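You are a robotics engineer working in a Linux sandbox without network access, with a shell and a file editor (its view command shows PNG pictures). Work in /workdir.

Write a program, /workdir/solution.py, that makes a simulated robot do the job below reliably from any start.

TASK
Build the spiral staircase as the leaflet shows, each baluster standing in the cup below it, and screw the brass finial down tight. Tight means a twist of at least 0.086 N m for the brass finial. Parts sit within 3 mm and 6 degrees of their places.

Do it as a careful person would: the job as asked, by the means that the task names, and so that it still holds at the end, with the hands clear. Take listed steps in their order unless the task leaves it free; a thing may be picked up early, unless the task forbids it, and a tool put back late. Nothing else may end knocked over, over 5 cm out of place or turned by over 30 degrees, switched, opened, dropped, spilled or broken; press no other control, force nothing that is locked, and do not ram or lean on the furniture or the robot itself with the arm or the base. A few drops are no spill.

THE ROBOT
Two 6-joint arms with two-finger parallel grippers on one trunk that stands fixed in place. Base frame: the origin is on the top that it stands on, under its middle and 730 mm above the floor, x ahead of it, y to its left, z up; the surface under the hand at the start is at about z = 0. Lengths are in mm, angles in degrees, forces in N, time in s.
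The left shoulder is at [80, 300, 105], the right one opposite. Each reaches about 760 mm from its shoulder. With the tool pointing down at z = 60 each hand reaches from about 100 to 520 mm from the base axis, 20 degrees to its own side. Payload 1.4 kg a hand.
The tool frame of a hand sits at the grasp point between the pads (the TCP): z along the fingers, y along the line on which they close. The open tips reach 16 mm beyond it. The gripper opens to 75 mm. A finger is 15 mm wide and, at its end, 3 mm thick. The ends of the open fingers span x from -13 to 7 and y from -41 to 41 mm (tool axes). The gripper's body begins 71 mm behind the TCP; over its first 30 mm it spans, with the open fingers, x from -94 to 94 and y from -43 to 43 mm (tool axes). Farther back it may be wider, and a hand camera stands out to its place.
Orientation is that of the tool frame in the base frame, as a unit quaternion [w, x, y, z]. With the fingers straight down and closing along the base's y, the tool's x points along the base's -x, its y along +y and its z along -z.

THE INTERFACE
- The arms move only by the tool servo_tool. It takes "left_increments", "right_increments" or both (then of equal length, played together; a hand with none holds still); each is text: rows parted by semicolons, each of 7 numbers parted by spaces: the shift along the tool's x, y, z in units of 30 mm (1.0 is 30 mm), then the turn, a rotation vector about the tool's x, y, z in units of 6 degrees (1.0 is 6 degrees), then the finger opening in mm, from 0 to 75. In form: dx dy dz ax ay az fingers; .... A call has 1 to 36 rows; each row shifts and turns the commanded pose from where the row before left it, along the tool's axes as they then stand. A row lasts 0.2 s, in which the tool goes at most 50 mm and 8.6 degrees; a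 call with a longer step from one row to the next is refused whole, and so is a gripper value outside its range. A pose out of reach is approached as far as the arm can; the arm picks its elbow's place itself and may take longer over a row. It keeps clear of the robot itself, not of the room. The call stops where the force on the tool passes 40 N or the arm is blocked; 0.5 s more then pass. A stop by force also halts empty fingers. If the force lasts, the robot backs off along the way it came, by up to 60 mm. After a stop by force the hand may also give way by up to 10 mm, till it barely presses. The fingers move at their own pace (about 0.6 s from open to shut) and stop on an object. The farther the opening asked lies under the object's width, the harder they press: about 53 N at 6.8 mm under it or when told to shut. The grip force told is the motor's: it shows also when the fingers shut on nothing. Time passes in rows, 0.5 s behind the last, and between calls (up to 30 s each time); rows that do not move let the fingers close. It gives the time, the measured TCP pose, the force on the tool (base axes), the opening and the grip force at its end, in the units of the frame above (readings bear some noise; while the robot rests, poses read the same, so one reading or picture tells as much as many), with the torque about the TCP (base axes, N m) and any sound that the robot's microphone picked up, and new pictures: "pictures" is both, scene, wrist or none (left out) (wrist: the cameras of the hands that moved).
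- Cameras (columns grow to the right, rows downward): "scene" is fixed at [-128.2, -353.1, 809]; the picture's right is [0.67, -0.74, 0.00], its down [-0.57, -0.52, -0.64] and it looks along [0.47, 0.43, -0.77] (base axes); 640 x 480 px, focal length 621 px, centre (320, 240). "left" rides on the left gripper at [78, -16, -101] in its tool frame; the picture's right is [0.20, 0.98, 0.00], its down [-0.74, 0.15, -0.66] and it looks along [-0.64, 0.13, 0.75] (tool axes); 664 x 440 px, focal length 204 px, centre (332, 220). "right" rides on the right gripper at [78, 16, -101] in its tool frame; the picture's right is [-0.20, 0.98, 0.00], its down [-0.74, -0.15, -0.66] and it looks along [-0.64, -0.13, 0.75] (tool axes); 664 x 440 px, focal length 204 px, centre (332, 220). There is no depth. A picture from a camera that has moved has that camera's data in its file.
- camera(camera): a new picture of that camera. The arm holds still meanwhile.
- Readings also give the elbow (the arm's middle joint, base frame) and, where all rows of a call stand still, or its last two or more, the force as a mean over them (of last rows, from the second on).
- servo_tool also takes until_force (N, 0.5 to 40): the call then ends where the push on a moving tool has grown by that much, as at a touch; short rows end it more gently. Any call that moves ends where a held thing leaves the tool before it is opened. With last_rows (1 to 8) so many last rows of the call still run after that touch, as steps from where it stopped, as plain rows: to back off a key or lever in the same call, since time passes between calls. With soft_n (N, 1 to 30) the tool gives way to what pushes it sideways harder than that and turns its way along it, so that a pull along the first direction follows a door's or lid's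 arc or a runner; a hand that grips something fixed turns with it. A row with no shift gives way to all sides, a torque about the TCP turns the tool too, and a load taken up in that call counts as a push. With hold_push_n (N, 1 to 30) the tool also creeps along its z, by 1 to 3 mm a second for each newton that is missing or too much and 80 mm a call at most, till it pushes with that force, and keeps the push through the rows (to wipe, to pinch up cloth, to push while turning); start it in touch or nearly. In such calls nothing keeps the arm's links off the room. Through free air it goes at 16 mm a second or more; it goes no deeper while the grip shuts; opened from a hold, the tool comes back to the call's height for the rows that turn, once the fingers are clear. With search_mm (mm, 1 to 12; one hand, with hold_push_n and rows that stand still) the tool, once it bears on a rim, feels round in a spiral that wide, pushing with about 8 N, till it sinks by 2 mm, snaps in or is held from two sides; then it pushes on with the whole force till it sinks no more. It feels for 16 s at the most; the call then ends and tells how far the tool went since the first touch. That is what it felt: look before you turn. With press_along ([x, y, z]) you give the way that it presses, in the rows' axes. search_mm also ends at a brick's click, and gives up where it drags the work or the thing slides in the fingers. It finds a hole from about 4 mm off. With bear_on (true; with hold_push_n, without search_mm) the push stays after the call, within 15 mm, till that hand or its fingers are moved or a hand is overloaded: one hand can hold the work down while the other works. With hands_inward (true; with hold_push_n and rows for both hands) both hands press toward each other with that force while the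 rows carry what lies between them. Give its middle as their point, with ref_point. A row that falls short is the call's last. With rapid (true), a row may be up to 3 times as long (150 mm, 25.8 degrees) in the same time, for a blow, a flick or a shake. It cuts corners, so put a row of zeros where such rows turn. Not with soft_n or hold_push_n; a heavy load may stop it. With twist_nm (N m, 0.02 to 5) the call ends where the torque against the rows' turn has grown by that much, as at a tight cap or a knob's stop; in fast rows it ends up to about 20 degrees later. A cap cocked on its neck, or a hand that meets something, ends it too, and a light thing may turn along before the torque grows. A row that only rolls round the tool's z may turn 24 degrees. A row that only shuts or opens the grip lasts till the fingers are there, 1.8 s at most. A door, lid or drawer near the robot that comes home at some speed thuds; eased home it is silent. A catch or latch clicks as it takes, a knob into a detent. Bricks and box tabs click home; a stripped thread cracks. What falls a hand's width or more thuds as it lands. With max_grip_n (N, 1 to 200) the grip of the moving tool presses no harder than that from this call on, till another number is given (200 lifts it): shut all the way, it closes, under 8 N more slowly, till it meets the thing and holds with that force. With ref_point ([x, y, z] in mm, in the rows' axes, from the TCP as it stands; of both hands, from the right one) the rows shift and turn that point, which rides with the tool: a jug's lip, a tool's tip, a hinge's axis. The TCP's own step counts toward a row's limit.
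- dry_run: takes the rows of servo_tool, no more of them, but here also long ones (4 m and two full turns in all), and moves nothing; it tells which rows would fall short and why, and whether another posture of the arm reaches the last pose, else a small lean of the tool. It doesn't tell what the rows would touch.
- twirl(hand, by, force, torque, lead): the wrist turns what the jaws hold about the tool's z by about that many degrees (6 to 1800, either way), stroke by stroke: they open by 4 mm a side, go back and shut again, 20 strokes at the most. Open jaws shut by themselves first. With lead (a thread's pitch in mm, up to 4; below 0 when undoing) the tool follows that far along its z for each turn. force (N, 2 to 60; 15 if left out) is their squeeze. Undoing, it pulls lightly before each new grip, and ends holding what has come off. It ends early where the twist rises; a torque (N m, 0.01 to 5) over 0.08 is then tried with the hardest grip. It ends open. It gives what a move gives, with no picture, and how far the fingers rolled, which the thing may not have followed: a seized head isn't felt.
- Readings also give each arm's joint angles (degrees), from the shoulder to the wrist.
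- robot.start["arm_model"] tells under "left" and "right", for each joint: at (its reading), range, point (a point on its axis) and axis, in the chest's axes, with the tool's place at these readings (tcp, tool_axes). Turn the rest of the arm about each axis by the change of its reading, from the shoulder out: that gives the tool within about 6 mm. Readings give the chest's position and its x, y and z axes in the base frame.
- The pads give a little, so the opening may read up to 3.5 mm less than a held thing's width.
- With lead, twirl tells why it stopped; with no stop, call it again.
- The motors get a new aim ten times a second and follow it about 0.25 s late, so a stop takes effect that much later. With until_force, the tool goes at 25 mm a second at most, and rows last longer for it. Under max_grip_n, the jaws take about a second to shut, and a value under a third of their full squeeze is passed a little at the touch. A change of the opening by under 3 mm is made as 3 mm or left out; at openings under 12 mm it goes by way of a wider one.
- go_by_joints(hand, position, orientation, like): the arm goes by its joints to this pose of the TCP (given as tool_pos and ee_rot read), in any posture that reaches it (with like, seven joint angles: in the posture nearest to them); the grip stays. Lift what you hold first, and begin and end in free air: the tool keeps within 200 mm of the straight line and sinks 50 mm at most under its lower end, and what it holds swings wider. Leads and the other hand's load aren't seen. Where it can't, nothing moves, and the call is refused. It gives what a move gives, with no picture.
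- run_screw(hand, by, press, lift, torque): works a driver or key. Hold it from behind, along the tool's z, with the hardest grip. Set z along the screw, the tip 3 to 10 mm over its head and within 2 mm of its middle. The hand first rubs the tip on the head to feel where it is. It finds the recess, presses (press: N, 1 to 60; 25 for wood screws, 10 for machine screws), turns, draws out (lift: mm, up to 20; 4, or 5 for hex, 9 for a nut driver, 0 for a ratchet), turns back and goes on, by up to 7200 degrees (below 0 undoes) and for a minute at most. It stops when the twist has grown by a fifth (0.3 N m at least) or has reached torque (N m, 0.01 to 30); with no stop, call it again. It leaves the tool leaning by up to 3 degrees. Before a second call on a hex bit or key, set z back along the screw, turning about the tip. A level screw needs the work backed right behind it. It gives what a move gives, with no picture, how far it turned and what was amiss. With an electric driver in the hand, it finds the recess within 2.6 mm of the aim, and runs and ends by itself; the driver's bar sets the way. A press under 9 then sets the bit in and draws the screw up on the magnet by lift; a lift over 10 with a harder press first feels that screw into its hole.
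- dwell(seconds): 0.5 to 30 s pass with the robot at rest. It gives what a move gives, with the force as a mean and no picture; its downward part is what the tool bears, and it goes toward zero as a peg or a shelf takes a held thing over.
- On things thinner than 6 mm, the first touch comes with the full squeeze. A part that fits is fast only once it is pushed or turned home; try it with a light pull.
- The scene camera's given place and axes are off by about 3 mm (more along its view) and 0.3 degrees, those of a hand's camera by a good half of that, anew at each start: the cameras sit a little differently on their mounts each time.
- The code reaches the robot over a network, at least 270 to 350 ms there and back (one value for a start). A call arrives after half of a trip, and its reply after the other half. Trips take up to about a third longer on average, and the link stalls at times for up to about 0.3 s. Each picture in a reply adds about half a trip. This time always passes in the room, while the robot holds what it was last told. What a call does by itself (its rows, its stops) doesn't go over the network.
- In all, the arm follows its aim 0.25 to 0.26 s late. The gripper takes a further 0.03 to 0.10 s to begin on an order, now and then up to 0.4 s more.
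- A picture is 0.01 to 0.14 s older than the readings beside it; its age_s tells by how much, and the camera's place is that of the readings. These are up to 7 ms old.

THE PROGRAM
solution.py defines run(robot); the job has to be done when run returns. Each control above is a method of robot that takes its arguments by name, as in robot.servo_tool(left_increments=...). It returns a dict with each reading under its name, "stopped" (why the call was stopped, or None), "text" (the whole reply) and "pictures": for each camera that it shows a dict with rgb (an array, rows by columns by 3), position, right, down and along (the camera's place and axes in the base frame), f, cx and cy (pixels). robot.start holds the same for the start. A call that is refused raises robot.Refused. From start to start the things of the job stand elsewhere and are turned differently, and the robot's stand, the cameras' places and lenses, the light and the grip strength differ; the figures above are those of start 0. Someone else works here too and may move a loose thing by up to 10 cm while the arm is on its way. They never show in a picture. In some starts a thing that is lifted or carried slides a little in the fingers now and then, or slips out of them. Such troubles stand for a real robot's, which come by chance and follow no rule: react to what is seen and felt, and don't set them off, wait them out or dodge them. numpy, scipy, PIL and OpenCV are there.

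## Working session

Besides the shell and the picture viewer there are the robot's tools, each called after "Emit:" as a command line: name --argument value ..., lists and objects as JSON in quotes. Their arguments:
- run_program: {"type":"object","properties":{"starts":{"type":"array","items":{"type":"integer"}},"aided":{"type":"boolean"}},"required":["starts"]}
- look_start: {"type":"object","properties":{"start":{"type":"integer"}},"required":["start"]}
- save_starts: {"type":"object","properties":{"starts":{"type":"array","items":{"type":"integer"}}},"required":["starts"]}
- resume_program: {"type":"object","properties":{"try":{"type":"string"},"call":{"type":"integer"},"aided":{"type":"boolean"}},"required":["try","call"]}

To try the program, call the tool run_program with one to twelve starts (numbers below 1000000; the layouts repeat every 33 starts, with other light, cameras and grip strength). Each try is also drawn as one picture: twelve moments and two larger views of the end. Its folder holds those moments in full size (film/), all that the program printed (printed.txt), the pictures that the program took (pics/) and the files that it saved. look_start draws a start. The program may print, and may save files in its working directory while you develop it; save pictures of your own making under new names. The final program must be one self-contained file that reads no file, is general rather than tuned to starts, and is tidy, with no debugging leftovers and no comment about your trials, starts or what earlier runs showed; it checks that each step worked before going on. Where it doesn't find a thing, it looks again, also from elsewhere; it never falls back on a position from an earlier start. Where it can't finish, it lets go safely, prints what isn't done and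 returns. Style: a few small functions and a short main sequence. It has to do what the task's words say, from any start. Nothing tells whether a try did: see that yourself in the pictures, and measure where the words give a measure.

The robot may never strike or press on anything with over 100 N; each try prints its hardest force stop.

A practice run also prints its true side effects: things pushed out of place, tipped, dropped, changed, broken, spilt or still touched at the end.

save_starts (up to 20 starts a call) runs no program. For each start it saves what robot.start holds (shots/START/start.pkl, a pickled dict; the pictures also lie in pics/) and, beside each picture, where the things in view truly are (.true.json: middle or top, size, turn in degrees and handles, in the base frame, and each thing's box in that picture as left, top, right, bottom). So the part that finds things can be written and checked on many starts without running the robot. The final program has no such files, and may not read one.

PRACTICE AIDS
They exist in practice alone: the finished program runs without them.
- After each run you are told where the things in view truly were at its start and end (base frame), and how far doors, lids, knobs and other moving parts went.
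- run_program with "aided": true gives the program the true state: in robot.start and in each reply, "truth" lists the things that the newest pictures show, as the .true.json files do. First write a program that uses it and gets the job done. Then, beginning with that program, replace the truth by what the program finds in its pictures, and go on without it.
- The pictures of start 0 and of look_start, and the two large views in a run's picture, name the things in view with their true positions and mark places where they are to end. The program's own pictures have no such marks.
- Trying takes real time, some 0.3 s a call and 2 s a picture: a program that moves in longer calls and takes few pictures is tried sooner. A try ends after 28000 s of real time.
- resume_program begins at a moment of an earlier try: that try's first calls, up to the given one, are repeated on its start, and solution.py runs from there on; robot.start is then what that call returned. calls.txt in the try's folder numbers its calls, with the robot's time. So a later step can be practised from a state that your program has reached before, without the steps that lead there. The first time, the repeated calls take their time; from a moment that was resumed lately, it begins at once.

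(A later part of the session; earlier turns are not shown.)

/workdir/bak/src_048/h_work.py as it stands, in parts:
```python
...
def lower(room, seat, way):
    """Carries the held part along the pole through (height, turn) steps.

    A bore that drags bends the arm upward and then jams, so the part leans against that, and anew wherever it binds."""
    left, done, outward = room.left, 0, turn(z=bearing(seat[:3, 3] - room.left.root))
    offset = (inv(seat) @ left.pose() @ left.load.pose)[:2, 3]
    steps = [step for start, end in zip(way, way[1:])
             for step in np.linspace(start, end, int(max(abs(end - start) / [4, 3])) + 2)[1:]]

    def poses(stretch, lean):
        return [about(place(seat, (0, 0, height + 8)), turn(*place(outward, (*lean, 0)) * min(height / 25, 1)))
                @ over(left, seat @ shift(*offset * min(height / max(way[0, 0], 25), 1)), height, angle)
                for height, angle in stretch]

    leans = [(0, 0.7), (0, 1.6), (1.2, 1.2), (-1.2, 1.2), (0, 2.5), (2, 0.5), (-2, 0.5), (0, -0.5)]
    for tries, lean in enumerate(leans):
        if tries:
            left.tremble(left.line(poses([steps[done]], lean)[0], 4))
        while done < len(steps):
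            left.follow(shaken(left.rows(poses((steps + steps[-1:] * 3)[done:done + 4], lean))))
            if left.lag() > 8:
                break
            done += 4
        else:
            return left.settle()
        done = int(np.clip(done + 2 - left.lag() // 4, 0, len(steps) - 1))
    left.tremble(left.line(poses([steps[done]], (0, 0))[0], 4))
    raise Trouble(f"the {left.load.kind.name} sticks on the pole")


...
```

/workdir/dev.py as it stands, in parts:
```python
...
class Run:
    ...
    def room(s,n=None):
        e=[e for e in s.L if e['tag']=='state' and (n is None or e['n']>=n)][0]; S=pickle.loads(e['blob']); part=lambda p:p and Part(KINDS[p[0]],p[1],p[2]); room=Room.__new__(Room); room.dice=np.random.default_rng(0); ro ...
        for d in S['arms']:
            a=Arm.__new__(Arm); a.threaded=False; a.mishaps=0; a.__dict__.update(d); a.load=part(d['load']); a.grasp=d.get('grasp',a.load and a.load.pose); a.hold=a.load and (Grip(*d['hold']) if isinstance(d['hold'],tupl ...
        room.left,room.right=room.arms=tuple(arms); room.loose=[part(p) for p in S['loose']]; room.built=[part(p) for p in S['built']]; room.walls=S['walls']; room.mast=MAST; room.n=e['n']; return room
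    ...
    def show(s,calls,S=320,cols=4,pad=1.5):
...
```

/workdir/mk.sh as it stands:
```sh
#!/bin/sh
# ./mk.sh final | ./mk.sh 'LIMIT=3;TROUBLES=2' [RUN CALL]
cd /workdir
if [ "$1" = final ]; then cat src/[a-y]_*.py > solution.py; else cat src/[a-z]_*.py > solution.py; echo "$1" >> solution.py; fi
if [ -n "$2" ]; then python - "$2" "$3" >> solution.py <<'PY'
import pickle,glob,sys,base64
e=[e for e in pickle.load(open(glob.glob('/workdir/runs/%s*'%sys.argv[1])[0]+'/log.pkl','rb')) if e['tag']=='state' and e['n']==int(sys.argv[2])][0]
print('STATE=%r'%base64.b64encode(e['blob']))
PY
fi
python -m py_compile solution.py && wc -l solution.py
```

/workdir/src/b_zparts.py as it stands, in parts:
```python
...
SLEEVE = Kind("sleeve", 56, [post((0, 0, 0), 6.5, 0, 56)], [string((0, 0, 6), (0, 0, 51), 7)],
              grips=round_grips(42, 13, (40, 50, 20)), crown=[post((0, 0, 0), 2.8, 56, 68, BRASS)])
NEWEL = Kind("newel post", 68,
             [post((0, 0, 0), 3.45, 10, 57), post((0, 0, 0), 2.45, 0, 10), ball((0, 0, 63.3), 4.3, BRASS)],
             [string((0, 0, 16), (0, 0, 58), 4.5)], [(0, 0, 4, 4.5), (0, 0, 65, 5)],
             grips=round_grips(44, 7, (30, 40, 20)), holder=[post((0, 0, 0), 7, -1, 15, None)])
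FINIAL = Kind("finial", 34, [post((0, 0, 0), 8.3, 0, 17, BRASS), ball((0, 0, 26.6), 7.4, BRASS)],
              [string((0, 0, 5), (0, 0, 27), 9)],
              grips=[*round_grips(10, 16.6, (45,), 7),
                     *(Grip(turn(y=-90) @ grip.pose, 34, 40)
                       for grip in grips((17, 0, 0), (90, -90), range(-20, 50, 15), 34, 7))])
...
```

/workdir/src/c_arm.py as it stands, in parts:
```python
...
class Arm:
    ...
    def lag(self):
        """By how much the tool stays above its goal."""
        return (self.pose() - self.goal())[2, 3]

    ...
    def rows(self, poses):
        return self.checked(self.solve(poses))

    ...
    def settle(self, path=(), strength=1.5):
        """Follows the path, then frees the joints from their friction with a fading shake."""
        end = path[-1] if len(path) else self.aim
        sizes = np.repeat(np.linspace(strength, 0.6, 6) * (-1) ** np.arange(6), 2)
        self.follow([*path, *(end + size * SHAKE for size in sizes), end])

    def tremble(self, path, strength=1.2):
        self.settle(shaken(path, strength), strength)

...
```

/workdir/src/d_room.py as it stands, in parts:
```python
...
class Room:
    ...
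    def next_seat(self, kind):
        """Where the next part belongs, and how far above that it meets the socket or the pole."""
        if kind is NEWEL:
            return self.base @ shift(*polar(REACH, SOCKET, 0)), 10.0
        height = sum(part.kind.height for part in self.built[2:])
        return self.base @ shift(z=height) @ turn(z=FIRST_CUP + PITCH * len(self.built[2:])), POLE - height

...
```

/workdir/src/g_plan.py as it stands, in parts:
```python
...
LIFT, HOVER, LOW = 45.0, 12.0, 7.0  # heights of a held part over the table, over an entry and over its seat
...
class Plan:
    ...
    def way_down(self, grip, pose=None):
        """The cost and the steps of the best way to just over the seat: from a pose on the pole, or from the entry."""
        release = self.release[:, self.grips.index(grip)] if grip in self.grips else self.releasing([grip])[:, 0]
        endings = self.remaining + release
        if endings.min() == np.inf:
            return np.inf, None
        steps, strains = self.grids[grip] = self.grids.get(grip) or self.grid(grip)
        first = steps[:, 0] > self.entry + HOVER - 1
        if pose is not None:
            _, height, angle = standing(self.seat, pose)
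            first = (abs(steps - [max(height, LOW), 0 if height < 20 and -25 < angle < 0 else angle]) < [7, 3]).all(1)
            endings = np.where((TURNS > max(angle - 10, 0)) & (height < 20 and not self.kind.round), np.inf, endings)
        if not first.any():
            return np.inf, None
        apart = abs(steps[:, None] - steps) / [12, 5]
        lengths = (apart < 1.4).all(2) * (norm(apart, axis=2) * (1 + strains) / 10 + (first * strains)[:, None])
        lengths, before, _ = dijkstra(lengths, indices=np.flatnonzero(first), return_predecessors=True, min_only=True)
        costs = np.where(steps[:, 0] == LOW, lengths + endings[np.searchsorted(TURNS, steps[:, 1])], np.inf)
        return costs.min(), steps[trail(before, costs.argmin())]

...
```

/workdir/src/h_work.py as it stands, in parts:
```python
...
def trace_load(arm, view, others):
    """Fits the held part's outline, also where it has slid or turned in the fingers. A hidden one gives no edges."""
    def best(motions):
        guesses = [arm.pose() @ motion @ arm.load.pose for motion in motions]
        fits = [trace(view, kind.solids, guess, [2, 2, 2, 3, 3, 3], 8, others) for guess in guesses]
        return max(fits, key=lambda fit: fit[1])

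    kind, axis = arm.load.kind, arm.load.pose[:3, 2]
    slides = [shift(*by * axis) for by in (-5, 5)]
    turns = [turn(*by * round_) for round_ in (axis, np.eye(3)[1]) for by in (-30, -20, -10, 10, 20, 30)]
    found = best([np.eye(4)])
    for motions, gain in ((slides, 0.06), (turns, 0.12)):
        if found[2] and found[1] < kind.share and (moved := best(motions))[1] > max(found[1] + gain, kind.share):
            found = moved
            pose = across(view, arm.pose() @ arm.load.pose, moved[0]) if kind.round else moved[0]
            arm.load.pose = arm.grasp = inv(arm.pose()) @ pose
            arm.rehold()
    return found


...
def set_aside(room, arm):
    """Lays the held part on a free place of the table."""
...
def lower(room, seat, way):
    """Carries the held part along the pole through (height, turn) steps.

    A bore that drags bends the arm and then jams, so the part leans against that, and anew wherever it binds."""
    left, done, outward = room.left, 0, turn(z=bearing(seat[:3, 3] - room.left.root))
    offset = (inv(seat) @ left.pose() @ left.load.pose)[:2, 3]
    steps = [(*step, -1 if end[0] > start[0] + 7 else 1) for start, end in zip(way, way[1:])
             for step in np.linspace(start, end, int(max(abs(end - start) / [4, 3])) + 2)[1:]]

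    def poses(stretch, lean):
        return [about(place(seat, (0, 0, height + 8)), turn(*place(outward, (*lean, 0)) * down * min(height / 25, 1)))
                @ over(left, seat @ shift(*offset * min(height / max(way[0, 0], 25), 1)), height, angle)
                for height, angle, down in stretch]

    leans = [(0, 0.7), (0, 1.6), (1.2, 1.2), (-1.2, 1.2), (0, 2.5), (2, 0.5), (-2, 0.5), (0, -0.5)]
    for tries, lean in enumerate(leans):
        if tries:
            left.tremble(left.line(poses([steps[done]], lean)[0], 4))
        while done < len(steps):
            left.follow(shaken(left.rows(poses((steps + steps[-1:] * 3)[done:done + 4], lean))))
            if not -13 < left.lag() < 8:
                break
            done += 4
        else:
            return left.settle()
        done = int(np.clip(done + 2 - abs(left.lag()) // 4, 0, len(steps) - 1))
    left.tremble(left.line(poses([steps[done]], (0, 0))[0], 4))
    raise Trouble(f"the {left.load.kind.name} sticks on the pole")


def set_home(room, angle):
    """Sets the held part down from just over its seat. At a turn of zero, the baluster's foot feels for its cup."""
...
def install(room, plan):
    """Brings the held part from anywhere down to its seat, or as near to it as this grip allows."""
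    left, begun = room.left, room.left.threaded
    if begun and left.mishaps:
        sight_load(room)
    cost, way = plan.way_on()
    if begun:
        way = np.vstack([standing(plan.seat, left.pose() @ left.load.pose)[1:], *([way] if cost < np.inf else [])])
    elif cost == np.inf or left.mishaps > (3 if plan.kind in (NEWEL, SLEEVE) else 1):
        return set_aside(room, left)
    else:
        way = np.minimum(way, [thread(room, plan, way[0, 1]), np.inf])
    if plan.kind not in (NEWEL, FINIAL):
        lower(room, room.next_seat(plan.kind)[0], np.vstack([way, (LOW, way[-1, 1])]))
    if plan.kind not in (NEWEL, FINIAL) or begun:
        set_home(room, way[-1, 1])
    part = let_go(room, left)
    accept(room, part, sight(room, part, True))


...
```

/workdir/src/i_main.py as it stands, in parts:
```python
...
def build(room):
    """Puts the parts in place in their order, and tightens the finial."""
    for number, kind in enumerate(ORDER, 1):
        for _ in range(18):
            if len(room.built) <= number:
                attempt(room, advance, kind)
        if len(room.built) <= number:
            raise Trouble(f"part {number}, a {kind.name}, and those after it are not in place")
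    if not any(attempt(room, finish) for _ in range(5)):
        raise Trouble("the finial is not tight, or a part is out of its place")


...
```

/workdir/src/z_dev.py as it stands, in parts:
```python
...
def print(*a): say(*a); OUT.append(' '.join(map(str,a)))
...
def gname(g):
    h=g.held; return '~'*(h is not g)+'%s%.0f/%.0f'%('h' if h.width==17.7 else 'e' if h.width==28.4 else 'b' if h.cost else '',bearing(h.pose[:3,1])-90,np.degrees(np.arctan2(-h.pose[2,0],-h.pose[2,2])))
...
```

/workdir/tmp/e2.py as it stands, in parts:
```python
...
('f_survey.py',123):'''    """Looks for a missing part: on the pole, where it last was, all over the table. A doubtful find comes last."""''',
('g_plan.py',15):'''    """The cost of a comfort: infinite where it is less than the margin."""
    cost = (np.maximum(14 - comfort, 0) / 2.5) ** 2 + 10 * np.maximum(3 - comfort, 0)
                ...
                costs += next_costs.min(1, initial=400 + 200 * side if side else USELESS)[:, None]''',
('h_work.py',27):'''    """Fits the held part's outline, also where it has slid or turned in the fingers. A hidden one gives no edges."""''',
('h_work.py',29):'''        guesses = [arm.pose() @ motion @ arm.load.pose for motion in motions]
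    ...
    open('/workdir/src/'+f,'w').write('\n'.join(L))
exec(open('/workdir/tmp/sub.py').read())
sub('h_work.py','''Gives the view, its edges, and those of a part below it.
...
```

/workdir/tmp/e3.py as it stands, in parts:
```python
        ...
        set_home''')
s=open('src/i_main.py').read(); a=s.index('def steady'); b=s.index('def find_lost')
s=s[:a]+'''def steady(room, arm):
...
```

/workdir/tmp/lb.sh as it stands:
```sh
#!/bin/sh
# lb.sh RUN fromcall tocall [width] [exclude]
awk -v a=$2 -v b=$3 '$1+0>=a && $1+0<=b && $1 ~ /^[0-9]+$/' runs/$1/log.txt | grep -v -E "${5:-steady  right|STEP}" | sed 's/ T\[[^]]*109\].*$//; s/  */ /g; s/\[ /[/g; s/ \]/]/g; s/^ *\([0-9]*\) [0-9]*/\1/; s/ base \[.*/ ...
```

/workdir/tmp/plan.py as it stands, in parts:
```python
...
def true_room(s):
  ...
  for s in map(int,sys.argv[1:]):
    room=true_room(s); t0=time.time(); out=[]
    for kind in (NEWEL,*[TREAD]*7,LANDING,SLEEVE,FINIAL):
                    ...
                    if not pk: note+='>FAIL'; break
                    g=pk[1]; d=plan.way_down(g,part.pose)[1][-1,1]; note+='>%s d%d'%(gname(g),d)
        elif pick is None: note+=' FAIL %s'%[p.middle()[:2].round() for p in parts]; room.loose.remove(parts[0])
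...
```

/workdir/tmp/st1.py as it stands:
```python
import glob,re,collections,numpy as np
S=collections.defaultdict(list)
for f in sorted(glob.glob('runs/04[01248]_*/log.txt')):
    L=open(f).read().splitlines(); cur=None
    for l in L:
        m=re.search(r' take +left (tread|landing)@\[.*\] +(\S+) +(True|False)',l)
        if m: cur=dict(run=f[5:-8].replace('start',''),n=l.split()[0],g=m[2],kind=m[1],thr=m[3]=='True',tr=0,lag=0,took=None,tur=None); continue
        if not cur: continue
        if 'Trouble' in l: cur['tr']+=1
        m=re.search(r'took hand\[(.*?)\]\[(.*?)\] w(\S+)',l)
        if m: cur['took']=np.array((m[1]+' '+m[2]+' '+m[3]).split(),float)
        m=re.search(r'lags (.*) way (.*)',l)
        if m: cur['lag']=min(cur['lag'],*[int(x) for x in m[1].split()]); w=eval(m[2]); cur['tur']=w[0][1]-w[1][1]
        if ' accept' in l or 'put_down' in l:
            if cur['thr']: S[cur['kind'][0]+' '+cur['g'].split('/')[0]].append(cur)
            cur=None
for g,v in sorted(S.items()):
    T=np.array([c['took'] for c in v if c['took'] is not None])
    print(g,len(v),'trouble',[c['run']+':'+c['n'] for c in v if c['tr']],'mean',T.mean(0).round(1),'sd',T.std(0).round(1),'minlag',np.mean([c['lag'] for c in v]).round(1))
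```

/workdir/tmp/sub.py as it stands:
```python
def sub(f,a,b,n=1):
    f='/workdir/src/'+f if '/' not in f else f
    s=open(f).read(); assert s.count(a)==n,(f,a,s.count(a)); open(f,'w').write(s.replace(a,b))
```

View /workdir/runs/049_start128/film.png

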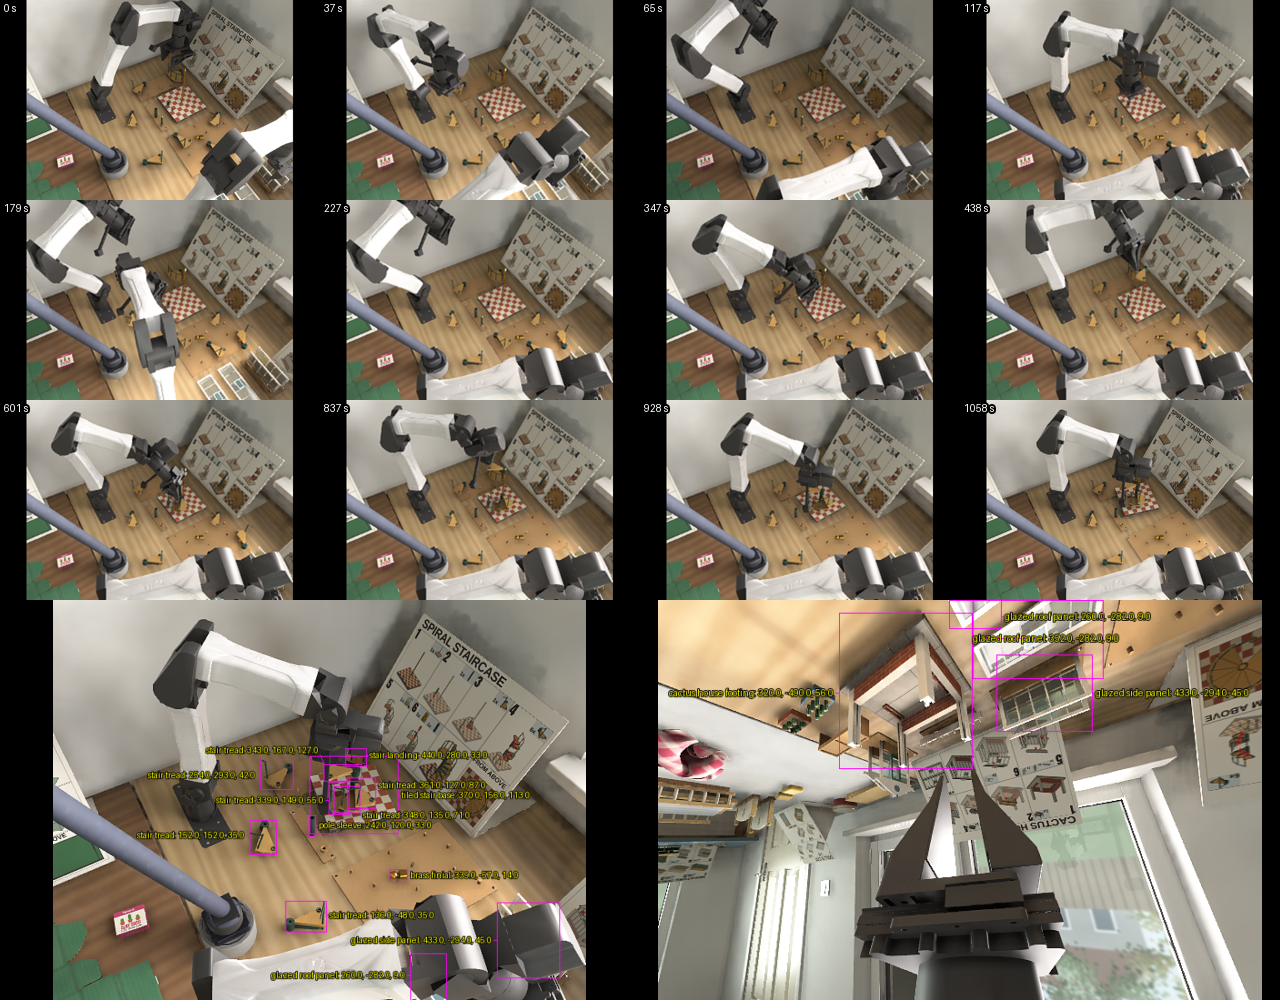

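```bash
cd /workdir && cp bak/src_048/h_work.py src/h_work.py && cat > tmp/e1.py <<'E'
exec(open('/workdir/tmp/sub.py').read())
sub('h_work.py','''    """Carries the held part along the pole through (height, turn) steps.

    A bore that drags bends the arm upward and then jams, so the part leans against that, and anew wherever it binds."""''',
'''    """Carries the held part along the pole through (height, turn) steps. Gives the turn at which it ends.

    A bore that drags bends the arm upward and then jams, so the part leans against that, and anew wherever it binds.
    Where it binds on a way up, it would lift the base, so it goes back."""''')
sub('h_work.py','''            if left.lag() > 8:
                break
            done += 4
        else:
            return left.settle()
''','''            if left.lag() < -14:
                room.lift_cost += 5
                left.tremble(left.rows(poses(steps[done::-1], (0, 0))))
                return way[0, 1]
            if left.lag() > 8:
                break
            done += 4
        else:
            left.settle()
            return way[-1, 1]
''')
sub('h_work.py','''    if plan.kind not in (NEWEL, FINIAL):
        lower(room, room.next_seat(plan.kind)[0], np.vstack([way, (LOW, way[-1, 1])]))
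    if plan.kind not in (NEWEL, FINIAL) or begun:
        set_home(room, way[-1, 1])
''','''    if plan.kind not in (NEWEL, FINIAL):
        set_home(room, lower(room, room.next_seat(plan.kind)[0], np.vstack([way, (LOW, way[-1, 1])])))
    elif begun:
        set_home(room, way[-1, 1])
''')
sub('h_work.py','''    for motions, gain in ((slides, 0.06), (turns, 0.12)):
''','''    for motions, gain in ((slides, 0.06), (turns, 0.12))[:2 - arm.threaded]:
''')
sub('g_plan.py','''        lengths = (apart < 1.4).all(2) * (norm(apart, axis=2) * (1 + strains) / 10 + (first * strains)[:, None])
''','''        lengths = norm(apart, axis=2) * (1 + strains) / 10 + (first * strains)[:, None]
        lengths = (apart < 1.4).all(2) * (lengths + self.room.lift_cost * np.maximum(steps - steps[:, None], 0)[..., 0])
''')
E
python tmp/e1.py; grep -n "restaged" src/*.py dev.py tmp/plan.py | cut -c1-170
```

```text
src/d_room.py:64:        self.restaged = 0  # how often the next part has been moved to another place
src/h_work.py:145:    room.restaged += part.side() == 1
src/h_work.py:352:        room.restaged = 0
src/h_work.py:397:        elif (room.margin <= MARGINS[min(room.restaged, 3)] and plan.possible()
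src/z_dev.py:88:    S=pickle.loads(blob); part=lambda p:p and Part(KINDS[p[0]],p[1],p[2]); room=Room.__new__(Room); room.robot=robot; room.dice=np.random.default_rng(0); 
dev.py:52:        e=[e for e in s.L if e['tag']=='state' and (n is None or e['n']>=n)][0]; S=pickle.loads(e['blob']); part=lambda p:p and Part(KINDS[p[0]],p[1],p[2]); roo
```

```bash
cd /workdir && sed -n 1,175p src/d_room.py
```

```text
# ---------------------------------------------------------------- keeping clear of things

LINK_BEADS = [[(-20, 0, -75, 48), (0, 0, 0, 52)],
              [(0, 0, -205, 42), (0, 0, -150, 36), (0, 0, -100, 36), (0, 0, -55, 48), (0, 0, 0, 58)],
              [(-205, 0, -15, 50), (-155, 0, 0, 36), (-105, 0, 0, 36), (-55, 0, 0, 42), (0, 0, 0, 60)],
              [(68, 0, 2, 48)],
              [(-44, 0, -125, 42), (-44, 0, -170, 42)]]
HAND_BEADS = [(-44, 0, -85, 66), (-22, 0, -45, 60), (0, 0, 0, 44)]
MAST = np.vstack([(0, 0, 15, 50), (0, 0, 60, 50), string((-10, 0, 100), (-110, 0, 520), 42, 35)])
BEHIND = string((-215, -500, 185), (-215, 700, 185), 70, 50)  # where an elbow would meet what stands behind the robot


def arm_beads(arm, joints):
    """Beads round an arm's links and its camera (the last four), and the tool's pose."""
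    frames = arm.frames(joints)
    camera = [(x, -18 * arm.side, -116, radius) for x, radius in ((10, 12), (35, 12), (60, 12), (90, 24))]
    groups = [place(frame, beads) for frame, beads in zip(frames, LINK_BEADS)]
    return np.concatenate([*groups, place(frames[-1], camera)], -2), frames[-1]


def bead_gaps(beads, others):
    """For each set of beads, the narrowest gap to the other beads."""
    beads, others = np.float32(beads), np.float32(others)
    squares = ((beads[..., :3] ** 2).sum(-1)[..., None] + (others[..., None, :, :3] ** 2).sum(-1)
               - 2 * beads[..., :3] @ np.swapaxes(others[..., :3], -1, -2))
    return ((np.sqrt(abs(squares)) - others[..., None, :, 3]).min(-1) - beads[..., 3]).min(-1)


def plane_gaps(beads, planes):
    """For each set of beads, the narrowest gap to the convex body that the planes bound."""
    planes = np.asarray(planes, float)
    return ((beads[..., :3] @ planes[:, :3].T + planes[:, 3]).max(-1) - beads[..., 3]).min(-1)


def hand_gaps(beads, poses, opening):
    """For each tool pose and its set of beads, the narrowest gap between them and the hand."""
    local = place(inv(poses), beads)
    rows, columns = np.nonzero((abs(local[..., :3] - [-44, 0, -60]) - local[..., 3:] < [72, 75, 96]).all(-1))
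    gaps = np.full(len(poses), 40.0)
    for solid in hand_solids(opening):
        np.minimum.at(gaps, rows, plane_gaps(local[rows, columns, None], solid.planes))
    return gaps


def widening(gaps):
    """The gaps that a way has to keep as it leaves its first position, however narrow that is."""
    first, steps = np.minimum(gaps[0], max(gaps[0].min(), 3)), np.arange(len(gaps))[:, None]
    return np.minimum(np.minimum(np.maximum(first, 3) + 8 * steps / steps[-1], first + 2 * steps) - 1, 14)


def trail(before, end):
    """The chain of nodes that a shortest-path search found to the end."""
    return [end] if before[end] < 0 else [*trail(before, before[end]), end]


class Room:
    """The arms, and everything that they have to keep clear of."""

    def __init__(self, robot):
        self.robot, self.dice = robot, np.random.default_rng(0)
        self.left, self.right = self.arms = Arm(robot, "left"), Arm(robot, "right")
        self.loose, self.built, self.walls, self.failures = [], [], [], Counter()
        self.margin = 3  # the least comfort that plans allow
        self.restaged = 0  # how often the next part has been moved to another place
        self.shunned = []  # beads round each space in which something may be that has not been found

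    @property
    def base(self):
        return self.built[0].pose

    @property
    def parts(self):
        return self.built + self.loose

    def missing(self, kind):
        known = [*self.parts, *(arm.load for arm in self.arms if arm.load)]
        return ORDER.count(kind) - sum(part.kind is kind for part in known)

    def over_base(self, part):
        return abs(place(inv(self.base), part.middle())[:2]).max() < 75

    def scene(self):
        return View(self.robot.camera(camera="scene")["pictures"]["scene"])

    def move_base(self, pose):
        motion = pose @ inv(self.base)
        for part in self.built:
            part.pose = motion @ part.pose

    def next_seat(self, kind):
        """Where the next part belongs, and how far above that it meets the socket or the pole."""
        if kind is NEWEL:
            return self.base @ shift(*polar(REACH, SOCKET, 0)), 10.0
        height = sum(part.kind.height for part in self.built[2:])
        return self.base @ shift(z=height) @ turn(z=FIRST_CUP + PITCH * len(self.built[2:])), POLE - height

    def gaps(self, arm, joints, opening=None, load=None, parts=None, floor=-8):
        """For each joint position, the gaps to all sorts of obstacles. load: a part, posed in the tool's frame."""
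        joints, opening = np.atleast_2d(joints), round(arm.opening if opening is None else opening)
        other = self.right if arm is self.left else self.left
        others, other_pose = arm_beads(other, other.aim)
        others = np.vstack([others, place(other_pose, HAND_BEADS),
                            *([place(other_pose, other.load.beads())] if other.load else [])])
        things = np.vstack([place(arm.stand, MAST), place(arm.stand, BEHIND), others + [0, 0, 0, 25],
                            *(part.beads() for part in (self.parts if parts is None else parts))])
        corners = np.pad(np.vstack([solid.corners for solid in hand_solids(opening)]), ((0, 0), (0, 1)))
        gaps = np.full((len(joints), 4 + len(self.shunned) + len(self.walls)), -99.0)
        possible = np.flatnonzero(slack(joints) >= 0.5)
        for first in range(0, len(possible), 64):
            beads, poses = arm_beads(arm, joints[possible[first:first + 64]])
            moving = beads[:, 2:] if load is None else np.hstack([beads[:, 2:], place(poses, load.beads())])
            outermost = np.hstack([moving, place(poses, corners)])
            gaps[possible[first:first + 64]] = np.transpose([
                *(np.minimum(bead_gaps(moving, group), hand_gaps(group, poses, opening))
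                  for group in (things, *self.shunned)),
                np.minimum(bead_gaps(moving[:, 13:], beads[:, :6]), hand_gaps(beads[:, :6], poses, opening)) - 8,
                plane_gaps(outermost[:, 9:], [(0, 0, 1, -floor)]), plane_gaps(beads[:, 2:], [(0, 0, 1, -12)]),
                *(plane_gaps(outermost, wall) for wall in self.walls)])
        return gaps

    def clearance(self, arm, joints, **options):
        return self.gaps(arm, joints, **options).min(1)

    def comfort(self, arm, poses, **options):
        """For any array of tool poses, the lesser of the gap to other things and the play left in the joints."""
        joints = arm.solve(poses).reshape(-1, 6)
        return np.minimum(self.clearance(arm, joints, **options), 2 * slack(joints) - 4).reshape(np.shape(poses)[:-2])

    def route(self, arm, goal, floor, extra, leeway):
        """Joint positions by which straight moves lead to the goal, or None.

        extra: the number of additional stops near each end; leeway: by how much the gaps may be narrower than usual."""
        @lru_cache(maxsize=None)
        def free(i, j):
            way = np.linspace(stops[i], stops[j], int(abs(stops[i] - stops[j]).max() / 2.5) + 2)
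            gaps = self.gaps(arm, way, load=arm.load, floor=floor)
            return (gaps + leeway >= np.minimum(widening(gaps), widening(gaps[::-1])[::-1])).all()

        stops = arm.solve([tool(arm.root + polar(radius, azimuth, z), azimuth, lean) for azimuth in range(-100, 101, 20)
                           for radius in (170, 250, 340, 430)
                           for z, lean in ((160, 10), (240, 30), (320, 45), (270, 70))])
        for end in (arm.aim, goal) if extra else ():
            poses = [shift(*self.dice.normal(0, 0.4 * far, 3)) @ backed(arm.frames(end)[-1], far)
                     for far in np.linspace(15, 90, extra)]
            stops = np.vstack([stops, arm.solve(poses), self.dice.normal(end, 14, (extra, 6))])
        stops = stops[self.clearance(arm, stops, load=arm.load, floor=floor) + 2 * leeway > 15]
        stops = np.clip([arm.aim, *stops, goal], LOWEST + 1, HIGHEST - 1)
        lengths = norm(stops[:, None] - stops, axis=2) + 10
        for _ in range(600):
            way = trail(dijkstra(lengths, indices=0, return_predecessors=True)[1], len(stops) - 1)
            blocked = [leg for leg in zip(way, way[1:]) if not free(*leg)]
            if not blocked:
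                return stops[way] if way[0] == 0 else None
            lengths[tuple(np.transpose(blocked))] = 0

    def travel(self, arm, goal, floor=20):
        """Takes the arm to a joint position and lets it come to rest there."""
        for extra, leeway in ((0, 0), (60, 0), (60, 3), (60, 6))[:2 + 2 * bool(arm.mishaps)]:
            route = self.route(arm, arm.checked([goal])[0], floor, extra, leeway)
            if route is not None:
                arm.anchor()
                legs = zip(route, route[1:])
                return arm.settle([row for start, end in legs for row in (*arm.swing(start, end), end)])
        raise Trouble(f"the {arm.name} arm finds no free way")

    def park(self, arm):
        """Folds an arm out of the other's way, if it can get there."""
        places = arm.solve([tool(arm.root + polar(180, arm.side * azimuth, 250), arm.side * azimuth, 35)
                            for azimuth in (20, 0, -20)])
        goal = places[np.argmax(self.clearance(arm, places, load=arm.load) > 20)]
        if abs(goal - arm.aim).max() > 1:
            with suppress(Trouble):
                self.travel(arm, goal)
```

```bash
cd /workdir && export OMP_NUM_THREADS=1 && cat > tmp/e1.py <<'E'
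exec(open('/workdir/tmp/sub.py').read())
sub('d_room.py','''        self.shunned = []  # beads''','''        self.lift_cost = 0.4  # for each millimetre that a part has to go up the pole again
        self.shunned = []  # beads''')
E
python tmp/e1.py; sed -i 's/room.restaged=0;/room.restaged=0; room.lift_cost=0.4;/' src/z_dev.py dev.py
python - <<'E'
s=open('/workdir/tmp/plan.py').read()
s=s.replace("room=true_room(s); t0","room=true_room(s); room.lift_cost=float(__import__('os').environ.get('LC',room.lift_cost)); t0")
s=s.replace("g=pk[1]; d=plan.way_down(g,part.pose)[1][-1,1]; note+='>%s d%d'%(gname(g),d)","g=pk[1]; w=plan.way_down(g,part.pose)[1]; d=w[-1,1]; note+='>%s d%d'%(gname(g),d)+(' UP%d'%(w[:,0].max()-7))*bool(w[:,0].max()>8)")
open('/workdir/tmp/plan.py','w').write(s)
E
(LC=0 python tmp/plan.py 0 1 7 13 18 29 28 30 20 > tmp/p0.txt 2>&1 &) ; LC=0.4 python tmp/plan.py 0 1 7 13 18 29 28 30 20 > tmp/p1.txt 2>&1; sleep 15
for f in tmp/p0.txt tmp/p1.txt; do python - $f <<'E'
import sys
for l in open(sys.argv[1]):
    print(l.split()[0],l.count('>'),' | '.join(x for x in l.strip().split('|') if 'UP' in x or 'FAIL' in x or x.count('>')>1))
E
echo; done | cut -c1-260
```

```text
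0 5 tr -102/35 d110 c89>b-65/50 d0 UP35 | tr 78/40 d190 c136>b-170/58 d125>b-80/58 d0 | la 90/35 d165 c70>-203/40 d65>-90/35 d0
1 7 tr 78/50 d200 c78>78/5 d130>-102/20 d0 UP46 | la -63/50 d180 c114>-23/70 d120>90/60 d95>-243/60 d0
7 2 
13 2 
18 2 tr 78/35 d190 c141>-102/5 d135>b-65/58 d0 UP70
29 4 tr b-65/50 d35 c67>78/50 d0 UP22
28 5 tr -102/35 d65 c88>b-80/50 d0 UP34 | tr 78/35 d130 c62>-102/20 d0 UP67 | tr 78/60 d125 c88>b-155/50 d0 UP11
30 5 tr b-65/50 d50 c67>78/50 d0 UP22 | tr -102/35 d150 c130>b-65/50 d20 UP35>78/50 d0 UP11
20 2 

0 5 tr -102/35 d110 c89>b-65/50 d0 UP35 | tr 78/40 d190 c136>b-170/58 d125>b-80/58 d0 | la 90/35 d165 c70>-203/40 d65>-90/35 d0
1 7 tr 78/50 d200 c78>78/5 d130>-102/20 d0 | la -63/50 d180 c114>-23/70 d120>90/60 d95>-243/60 d0
7 2 
13 2 
18 2 tr 78/35 d190 c141>-102/5 d135>b-65/50 d0
29 4 
28 5 tr -102/35 d65 c88>b-80/50 d0 UP23
30 5 tr -102/35 d150 c130>b-65/50 d20 UP35>78/50 d0
20 2 
```

```bash
cd /workdir && ./mk.sh 'LIMIT=5;TROUBLES=3' 048_start128 326 && sed -i 's/room.restaged=0; room.lift_cost=0.4;/room.restaged=0; room.lift_cost=0;/' solution.py && grep -c "lift_cost=0;" solution.py
```

```text
2193 solution.py
1
```

Emit:
resume_program --try "048_start128" --call 326 --aided true

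```text
start 128: the program ran to its end; ended at 1268 s after 132 calls; force stops 0; side effects: none; picture: runs/050_start128/film.png
truly, at the start (base frame, mm): tiled stair base middle [376.0, 129.0, 109.0], turned -89.0 degrees; stair tread middle [270.0, -32.0, 42.0], turned -90.0 degrees; stair tread middle [136.0, -48.0, 35.0], turned -32.0 degrees; stair tread middle [152.0, 152.0, 35.0], turned -130.0 degrees; stair tread middle [362.0, -129.0, 42.0], turned -90.0 degrees; stair tread middle [457.0, -24.0, 40.0], turned -165.0 degrees; stair tread middle [485.0, -150.0, 41.0], turned 49.0 degrees; stair tread middle [254.0, 293.0, 42.0], turned -169.0 degrees; stair landing middle [440.0, 280.0, 33.0], turned 162.0 degrees; pole sleeve middle [242.0, 120.0, 33.0], turned -90.0 degrees; newel post middle [242.0, 70.0, 39.0], turned -90.0 degrees; brass finial middle [339.0, -57.0, 14.0], turned 154.0 degrees; glazed side panel middle [433.0, -294.0, 45.0], turned -90.0 degrees; glazed side panel middle [471.0, -294.0, 45.0], turned -90.0 degrees; glazed roof panel middle [352.0, -282.0, 9.0], turned -90.0 degrees; glazed roof panel middle [260.0, -282.0, 9.0], turned -90.0 degrees
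truly, at the end (base frame, mm): tiled stair base middle [376.0, 128.0, 109.0], turned -86.0 degrees; stair tread middle [351.0, 111.0, 50.0], turned -160.0 degrees; stair tread middle [136.0, -48.0, 35.0], turned -32.0 degrees; stair tread middle [152.0, 152.0, 35.0], turned -130.0 degrees; stair tread middle [362.0, 100.0, 67.0], turned -130.0 degrees; stair tread middle [377.0, 97.0, 84.0], turned -100.0 degrees; stair tread middle [393.0, 101.0, 101.0], turned -70.0 degrees; stair tread middle [254.0, 293.0, 42.0], turned -169.0 degrees; stair landing middle [440.0, 280.0, 33.0], turned 162.0 degrees; pole sleeve middle [242.0, 120.0, 33.0], turned -90.0 degrees; newel post middle [317.0, 142.0, 48.0], turned -102.0 degrees; brass finial middle [339.0, -57.0, 14.0], turned 154.0 degrees; glazed roof panel middle [260.0, -282.0, 9.0], turned -90.0 degrees; staircase leaflet middle [622.0, 154.0, 133.0], turned -89.0 degrees; cactus house footing middle [320.0, -490.0, 56.0], turned -90.0 degrees; glazed roof panel middle [352.0, -282.0, 9.0], turned -90.0 degrees
built 5 real 368 troubles 0 []
```

```bash
cd /workdir && sed 's/  */ /g; s/\[ /[/g; s/ \]/]/g' runs/050_start128/log.txt | cut -c1-200; export OMP_NUM_THREADS=1; cat > tmp/s128b.py <<'E'
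exec(open('dev.py').read())
R=Run('048_start125')
R.show([492,498,510,540,546,569,610,611,612,613,614],S=380,pad=1.4,cols=4)
E
python tmp/s128b.py 2>&1 | cut -c1-900; sh tmp/lb.sh 048_start125 600 640 170
```

```text
 326 910 STEP 5 tread cpu 1 mem 103
 326 910 lower [380. 133.9 65.] ..
 329 922 lags -11 -20 way [[4.0, 193.0], [7.0, 35.0]]
 329 922 set_home 192.8
 330 922 sight [-0.5 -0.5 5.2] a193.6 hand[1.6 -7.7 -2.][2.2 -0.8 7.4] w3.5 lag[-5.8 -2.4 0.6] Lt0.59 Lt0.61 Lt0.59 Lt0.90 base [378.5 135.1] T[376 128 109] y-86 t0
 334 935 accept False [-0. -0.2 0.8] [2.3 -0.2 -164.2] tread [354.2 156.1 101.5] y126 T[353 148 101] y125 t2 Lt0.80 Lt0.72
 334 935 STEP 5 tread cpu 5 mem 145
 334 935 take left tread@[377. 135. 66.] -102/60 True
 339 952 refit True tread [356.4 155. 101.3] y126 T[353 148 101] y125 t2 lag[0.1 0.4 -0.7] Lt0.75
 341 957 refit True tread [356.2 154.6 100.9] y126 T[353 148 101] y125 t2 lag[0.5 -0.5 -0.4] Lt0.80
 343 961 refit True tread [356.5 154.5 101.3] y125 T[353 148 101] y125 t2 lag[-0.4 1.6 -1.4] Lt0.77
 347 971 took hand[0.9 1.9 1.9][1.9 0.2 1.8] w2.9 Lt0.62
 347 971 STEP 5 tread cpu 8 mem 145
 347 971 lower [377.4 135. 65.] ..
 350 981 lags 0 -0 way [[8.0, 198.0], [7.0, 185.0]]
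 350 981 set_home 185.0
 351 981 sight [-0.1 0. 5.3] a183.1 hand[0.5 2. 1.7][2.6 0.4 0.1] w2.9 lag[0.3 -0.9 -1.2] Lt0.63 Lt0.90 base [378. 132.9] T[376 128 109] y-86 t0
 355 993 accept False [0. -0.2 0.2] [3.8 0.1 -175.8] tread [360.9 158.6 101.7] y114 T[357 153 101] y114 t3 Lt0.75 Lt0.79
 355 993 STEP 5 tread cpu 10 mem 145
 355 993 take left tread@[379. 133. 67.] b-65/50 True
 360 1009 refit True tread [359.8 159.8 101.] y116 T[357 153 101] y114 t3 lag[-0.1 -0.5 -1.6] Lt0.79
 363 1017 refit True tread [360.2 160.1 100.4] y115 T[357 153 101] y114 t3 lag[0.3 -1.2 0.1] Lt0.81
 367 1027 took hand[-0.7 -5.2 4.][-3.2 3.9 3.2] w4.2 Lt0.61 Lt0.64 Lt0.44
 367 1027 STEP 5 tread cpu 14 mem 145
 367 1027 lower [379.6 132.5 65.] [[3.8 186.]
 [7. 186.]]
 369 1040 lags -1 way [[4.0, 186.0], [7.0, 186.0]]
 369 1040 set_home 186.0
 370 1040 sight [-0.3 -0.3 2.5] a191.3 hand[-0.3 -6.1 -1.3][1.5 -1.2 6.1] w3.8 lag[-4.9 0.1 -0.9] Lt0.56 Lt0.60 Lt0.58 Lt0.81 base [378.7 134.6] T[378 128 111] y-86 t1
 372 1045 sight [-0.2 -0.1 2.9] a191.4 hand[1. -11.4 -2.][1.5 -1.7 12.9] w3.5 lag[-3.7 -2.6 -3.9] Lt0.72 Lt0.81 base [378.7 134.3] T[376 128 109] y-86 t0
 374 1050 sight [-0.7 0. 4.5] a190.0 hand[2.7 -15.7 -2.9][3.6 -2.3 16.9] w3.2 lag[-2.7 -1.3 -2.6] Lt0.60 Lt0.60 Lt0.65 Lt0.92 base [378.7 134.6] T[376 128 109] y-86 t0
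 379 1066 accept False [-0. -0. 1.1] [3.6 -0.1 -170.5] tread [358. 157.1 101.7] y120 T[355 150 101] y120 t2 Lt0.83 Lt0.94
 379 1066 STEP 5 tread cpu 22 mem 154
 379 1066 take left tread@[379. 133. 67.] -102/60 True
 384 1080 refit True tread [358.8 156.2 100.7] y121 T[355 150 101] y120 t2 lag[-0. 0.2 -0.4] Lt0.81
 386 1086 refit True tread [358.5 155.6 100.2] y121 T[355 150 101] y120 t2 lag[-0.1 0.3 -0.8] Lt0.79
 388 1090 refit True tread [358.9 156.7 101.] y121 T[355 150 101] y120 t2 lag[0.2 0.8 -2.] Lt0.76
 393 1103 took hand[0.8 1. 0.][0.4 0.5 1.1] w2.9 Lt0.79
 393 1103 STEP 5 tread cpu 25 mem 154
 393 1103 lower [379.3 133.1 65.] ..
 396 1113 lags 1 -0 way [[8.0, 191.0], [7.0, 180.0]]
 396 1113 set_home 180.0
 397 1113 sight [-0.2 -0. 5.9] a180.1 hand[0.8 2. 0.2][2.1 0.3 0.9] w2.9 lag[-0.3 -0.5 -0.2] Lt0.65 Lt0.68 base [378.2 131.9] T[376 128 109] y-86 t0
 401 1125 accept False [-0.1 -0.1 0.7] [-2.6 -1.5 179.8] tread [362.4 158.9 102.] y110 T[359 154 101] y110 t2 Lt0.77 Lt0.70
 401 1125 STEP 5 tread cpu 27 mem 154
 401 1125 take left tread@[380. 132. 67.] b-65/50 True
 406 1140 refit True tread [361.5 159.9 100.7] y111 T[359 154 101] y110 t2 lag[-0.7 -0.2 -2.7] Lt0.81
 408 1145 refit True tread [361.9 160.2 100.8] y111 T[359 154 101] y110 t2 lag[-0.6 0.2 -0.9] Lt0.75
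 412 1155 took hand[1.3 -1. 2.][1.5 -0.5 1.6] w2.9 Lt0.58 Lt0.60 Lt0.65
 412 1155 STEP 5 tread cpu 30 mem 154
 412 1155 lower [380. 132. 65.] ..
 429 1190 lags -2 -2 -2 -2 -3 0 -4 -4 -3 -2 -2 -2 -1 1 2 -2 way [[6.0, 181.0], [7.0, 30.0]]
 429 1190 set_home 30.0
 430 1190 sight [-0. -0.2 6.3] a33.0 hand[0.5 -6.2 2.5][0.8 0.7 4.9] w2.9 lag[-0.4 1.4 -0.9] Lt0.82 Lt0.88 base [376.1 131.2] T[376 128 109] y-86 t0
 432 1195 sight [0. -0.2 6.] a29.8 hand[0.4 -5.9 2.7][0.6 1.1 4.4] w2.9 lag[-0.1 0.4 -1.5] Lt0.80 Lt0.92 base [376.4 131.9] T[376 128 109] y-86 t0
 436 1207 accept False [-0.2 -0.2 0.2] [-0.3 2.4 29.1] tread [403.1 117.5 101.5] y-40 T[403 113 101] y-40 t2 Lt0.86 Lt0.93
 436 1207 STEP 5 tread cpu 33 mem 154
 436 1207 take left tread@[375. 133. 66.] 78/50 True
 441 1222 refit True tread [405.2 118. 101.8] y-40 T[403 113 101] y-40 t2 lag[0. -1. -2.1] Lt0.76
 444 1230 refit True tread [405.1 117.9 102.] y-40 T[403 113 101] y-40 t2 lag[-0.5 -0.9 -0.4] Lt0.85
 448 1241 took hand[0.8 1.5 -0.1][1.1 -0.1 -1.2] w2.9 Lt0.78
 448 1241 STEP 5 tread cpu 35 mem 154
 448 1241 lower [375.4 132.6 65.] ..
 453 1254 lags -0 1 2 2 way [[5.0, 29.0], [7.0, 0.0]]
 453 1254 set_home 0.0
 454 1254 sight [-0. -0.1 8.3] a-2.4 hand[0.6 1. 0.7][0.5 0.4 -1.9] w2.9 lag[1.9 -0. 2.1] Lt0.84 Lt0.89 base [378.4 132.2] T[376 128 109] y-86 t0
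 458 1267 accept True [-0.3 -0. -0.2] [-1.3 1.9 0.2] tread [396.3 106.9 101.3] y-69 T[393 101 101] y-70 t2 Lt0.75 Lt0.94
 458 1267 STEP 6 tread cpu 37 mem 154
602 refit True landing [152 -30 33] y-61 T[145 -28 33] y-61 t11 lag[0 -0 0] Ll0.97
607 took hand[-0 0 0][0 0 -0] w2 Ll0.96
607 thread 5.0
613 sight [1 -2 99] a5 hand[0 0 0][-0 0 -0] w2 lag[0 -0 0] Ll0.95 Lr1.00
616 sight [-1 0 87] a4 hand[0 0 0][-0 0 -0] w2 lag[-0 0 0] Ll0.93 Lr1.00
618 sight [-1 0 89] a5 hand[0 0 0][-0 0 -0] w2 lag[-0 0 -0] Ll0.93 Lr1.00
621 sight [-0 -0 74] a5 hand[0 0 0][-0 0 -0] w2 lag[-0 -0 0] Ll0.96 Lr1.00
621 lower [308 113 133] ..
628 lags 1 1 2 2 6 1 way [[74.0, 5], [7.0, 0]]
628 set_home 0.0
629 sight [0 0 9] a0 hand[0 0 1][-0 -0 -0] w2 lag[0 -0 2] Ll0.91 Lt0.87
633 accept True [-0 -0 0] [-1 1 0] landing [347 115 168] y-32 T[341 115 169] y-32 t2 Ll0.96 Lt0.89
633 take left sleeve@[198 121 3] 0/40 False
637 refit True sleeve [198 120 31] y16 T[192 120 33] y-90 t0 lag[-0 -0 -0] Ls0.79
639 refit True sleeve [199 120 31] y16 T[192 120 33] y-90 t0 lag[0 -0 -1] Ls0.80
```

View /workdir/tmp/a.png

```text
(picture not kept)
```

```bash
cd /workdir && sed -i "s/if cur\['thr'\]:/if cur['thr']==(len(__import__('sys').argv)<2) and ' accept' in l or cur['tr'] and cur['thr']==(len(__import__('sys').argv)<2):/" tmp/st1.py && python tmp/st1.py x | sed 's/ mean.*//' | cut -c1-250; grep -h "Trouble" runs/04[01248]_*/log.txt | sed 's/^ *[0-9]* *[0-9]* //' | cut -c1-70 | sort | uniq -c | sort -rn
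```

```text
l -203 6 trouble ['041_23:715', '041_28:752']
l -216 4 trouble []
l -23 8 trouble ['048_125:525']
l -36 4 trouble []
l -63 17 trouble []
l -90 9 trouble ['048_125:480']
l 90 7 trouble []
t -102 112 trouble ['040_8:448', '041_30:703', '042_16:599']
t 78 267 trouble ['040_9:394', '042_13:404', '042_8:253', '044_47:243', '044_54:552', '048_100:131', '048_109:316']
t b-155 1 trouble ['044_54:688']
t b-50 1 trouble []
t b-65 9 trouble ['040_8:386', '042_30:270']
t e-12 1 trouble ['040_5:444']
t e-192 2 trouble []
t h15 1 trouble []
     15 Trouble: neither hand can get at the next tread.
     14 Trouble: the left arm cannot reach a pose.
     13 Trouble: the tread sticks on the pole.
     12 Trouble: the tread is not where it was.
     11 Trouble: the finial lies the other way round.
     11 Trouble: neither hand can get at the next sleeve.
      9 Trouble: the tread has turned in the fingers.
      7 Trouble: the tread has slipped from the left hand.
      7 Trouble: the base is not where it should be.
      7 Trouble: a tread is nowhere to be seen.
      6 Trouble: the finial has turned in the fingers.
      6 Trouble: the finial has slipped from the left hand.
      6 Trouble: the finial does not go on.
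      6 Trouble: something is in the way of the left hand.
      6 Trouble: a finial is nowhere to be seen.
      5 Trouble: the sleeve is not where it was.
      5 Trouble: the finial is not where it was.
      4 Trouble: the tread lies askew in the fingers.
      3 Trouble: the sleeve has turned in the fingers.
      3 Trouble: the newel post has turned in the fingers.
      3 Trouble: the left arm was stopped: stopped in row 1 (left hand): the f
      2 Trouble: the tread is not where it should be.
      2 Trouble: the sleeve has slipped from the left hand.
      2 Trouble: the newel post is not where it should be.
      2 Trouble: the left arm was stopped: stopped in row 8 (left hand): the h
      2 Trouble: the left arm was stopped: stopped in row 7 (left hand): the h
      2 Trouble: the landing has turned in the fingers.
      2 Trouble: the finial is not where it should be.
      2 Trouble: the base is nowhere to be seen.
      1 Trouble: there is no place for the newel post.
      1 Trouble: the tread has slipped from the right hand.
      1 Trouble: the sleeve lies askew in the fingers.
      1 Trouble: the sleeve is not where it should be.
      1 Trouble: the right arm was stopped: stopped in row 11 (right hand): th
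      1 Trouble: the right arm cannot reach a pose.
      1 Trouble: the left arm was stopped: stopped in row 11 (left hand): the 
      1 Trouble: the left arm was stopped: stopped in row 1 (left hand): the h
      1 Trouble: the left arm finds no free way.
      1 Trouble: the landing has slipped from the left hand.
      1 Trouble: row 1 steps farther than a row can; nothing moved.
      1 Trouble: neither hand can get at the next finial.
```

```bash
cd /workdir && cat > tmp/e1.py <<'E'
exec(open('/workdir/tmp/sub.py').read())
sub('h_work.py','''(3 if plan.kind in (NEWEL, SLEEVE) else 1):
        return set_aside(room, left)
''','''(3 if plan.kind in (NEWEL, SLEEVE) else 1):
        room.failures[left.hold] += 2
        return set_aside(room, left)
''')
sub('i_main.py','range(18)','range(24)')
E
python tmp/e1.py; export OMP_NUM_THREADS=1; cat > tmp/s128b.py <<'E'
exec(open('dev.py').read())
R=Run('048_start124')
R.show([329,333,338,340,343,347,349,351],S=380,pad=1.4,cols=4)
E
python tmp/s128b.py 2>&1 | cut -c1-900; sed -n '/^ 333/,/^ 356/p' runs/048_start124/log.txt | sed 's/  */ /g; s/\[ /[/g; s/ \]/]/g' | grep sight | cut -c1-200
```

```text
 338 915 sight [0.2 -0.2 3.2] a-6.7 hand[-3.1 6.9 0.5][3.6 -2.2 -8.7] w3.1 lag[-5.9 2.3 -2.2] Lt0.71 Lt0.39 base [353.5 321.5] T[348 335 110] y172 t1
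 343 923 sight [0.1 -0. -0.4] a4.3 hand[-7.8 -4.8 9.1][-3.2 6.7 -0.2] w3.1 lag[0.8 -0.8 -0.1] Lt0.76 Lt0.42 Lt0.88 Lt0.00 base [350.4 321.3] T[347 335 109] y172 t0
 347 933 sight [0. 0.1 0.1] a9.2 hand[-1.3 -20.8 3.6][-2.2 2. 17.1] w3.1 lag[2.4 -2.2 -1.6] Lt0.70 Lt0.35 Lt0.39 Lt0.60 base [341.5 331.9] T[346 334 109] y173 t0
 349 938 sight [0. -0.1 9.3] a17.5 hand[4.1 -24.3 7.6][-4.4 3.3 22.] w2.7 lag[1.6 -0.2 -1.3] Lt0.84 Lt0.86 base [338.1 333.9] T[342 337 109] y175 t0
 351 943 sight [0. -0.2 7.7] a5.5 hand[2.1 -19.6 7.][-4.4 3. 17.4] w3.1 lag[-1.3 3.8 0.3] Lt0.66 Lt0.90 base [338.5 333.6] T[342 337 109] y175 t0
```

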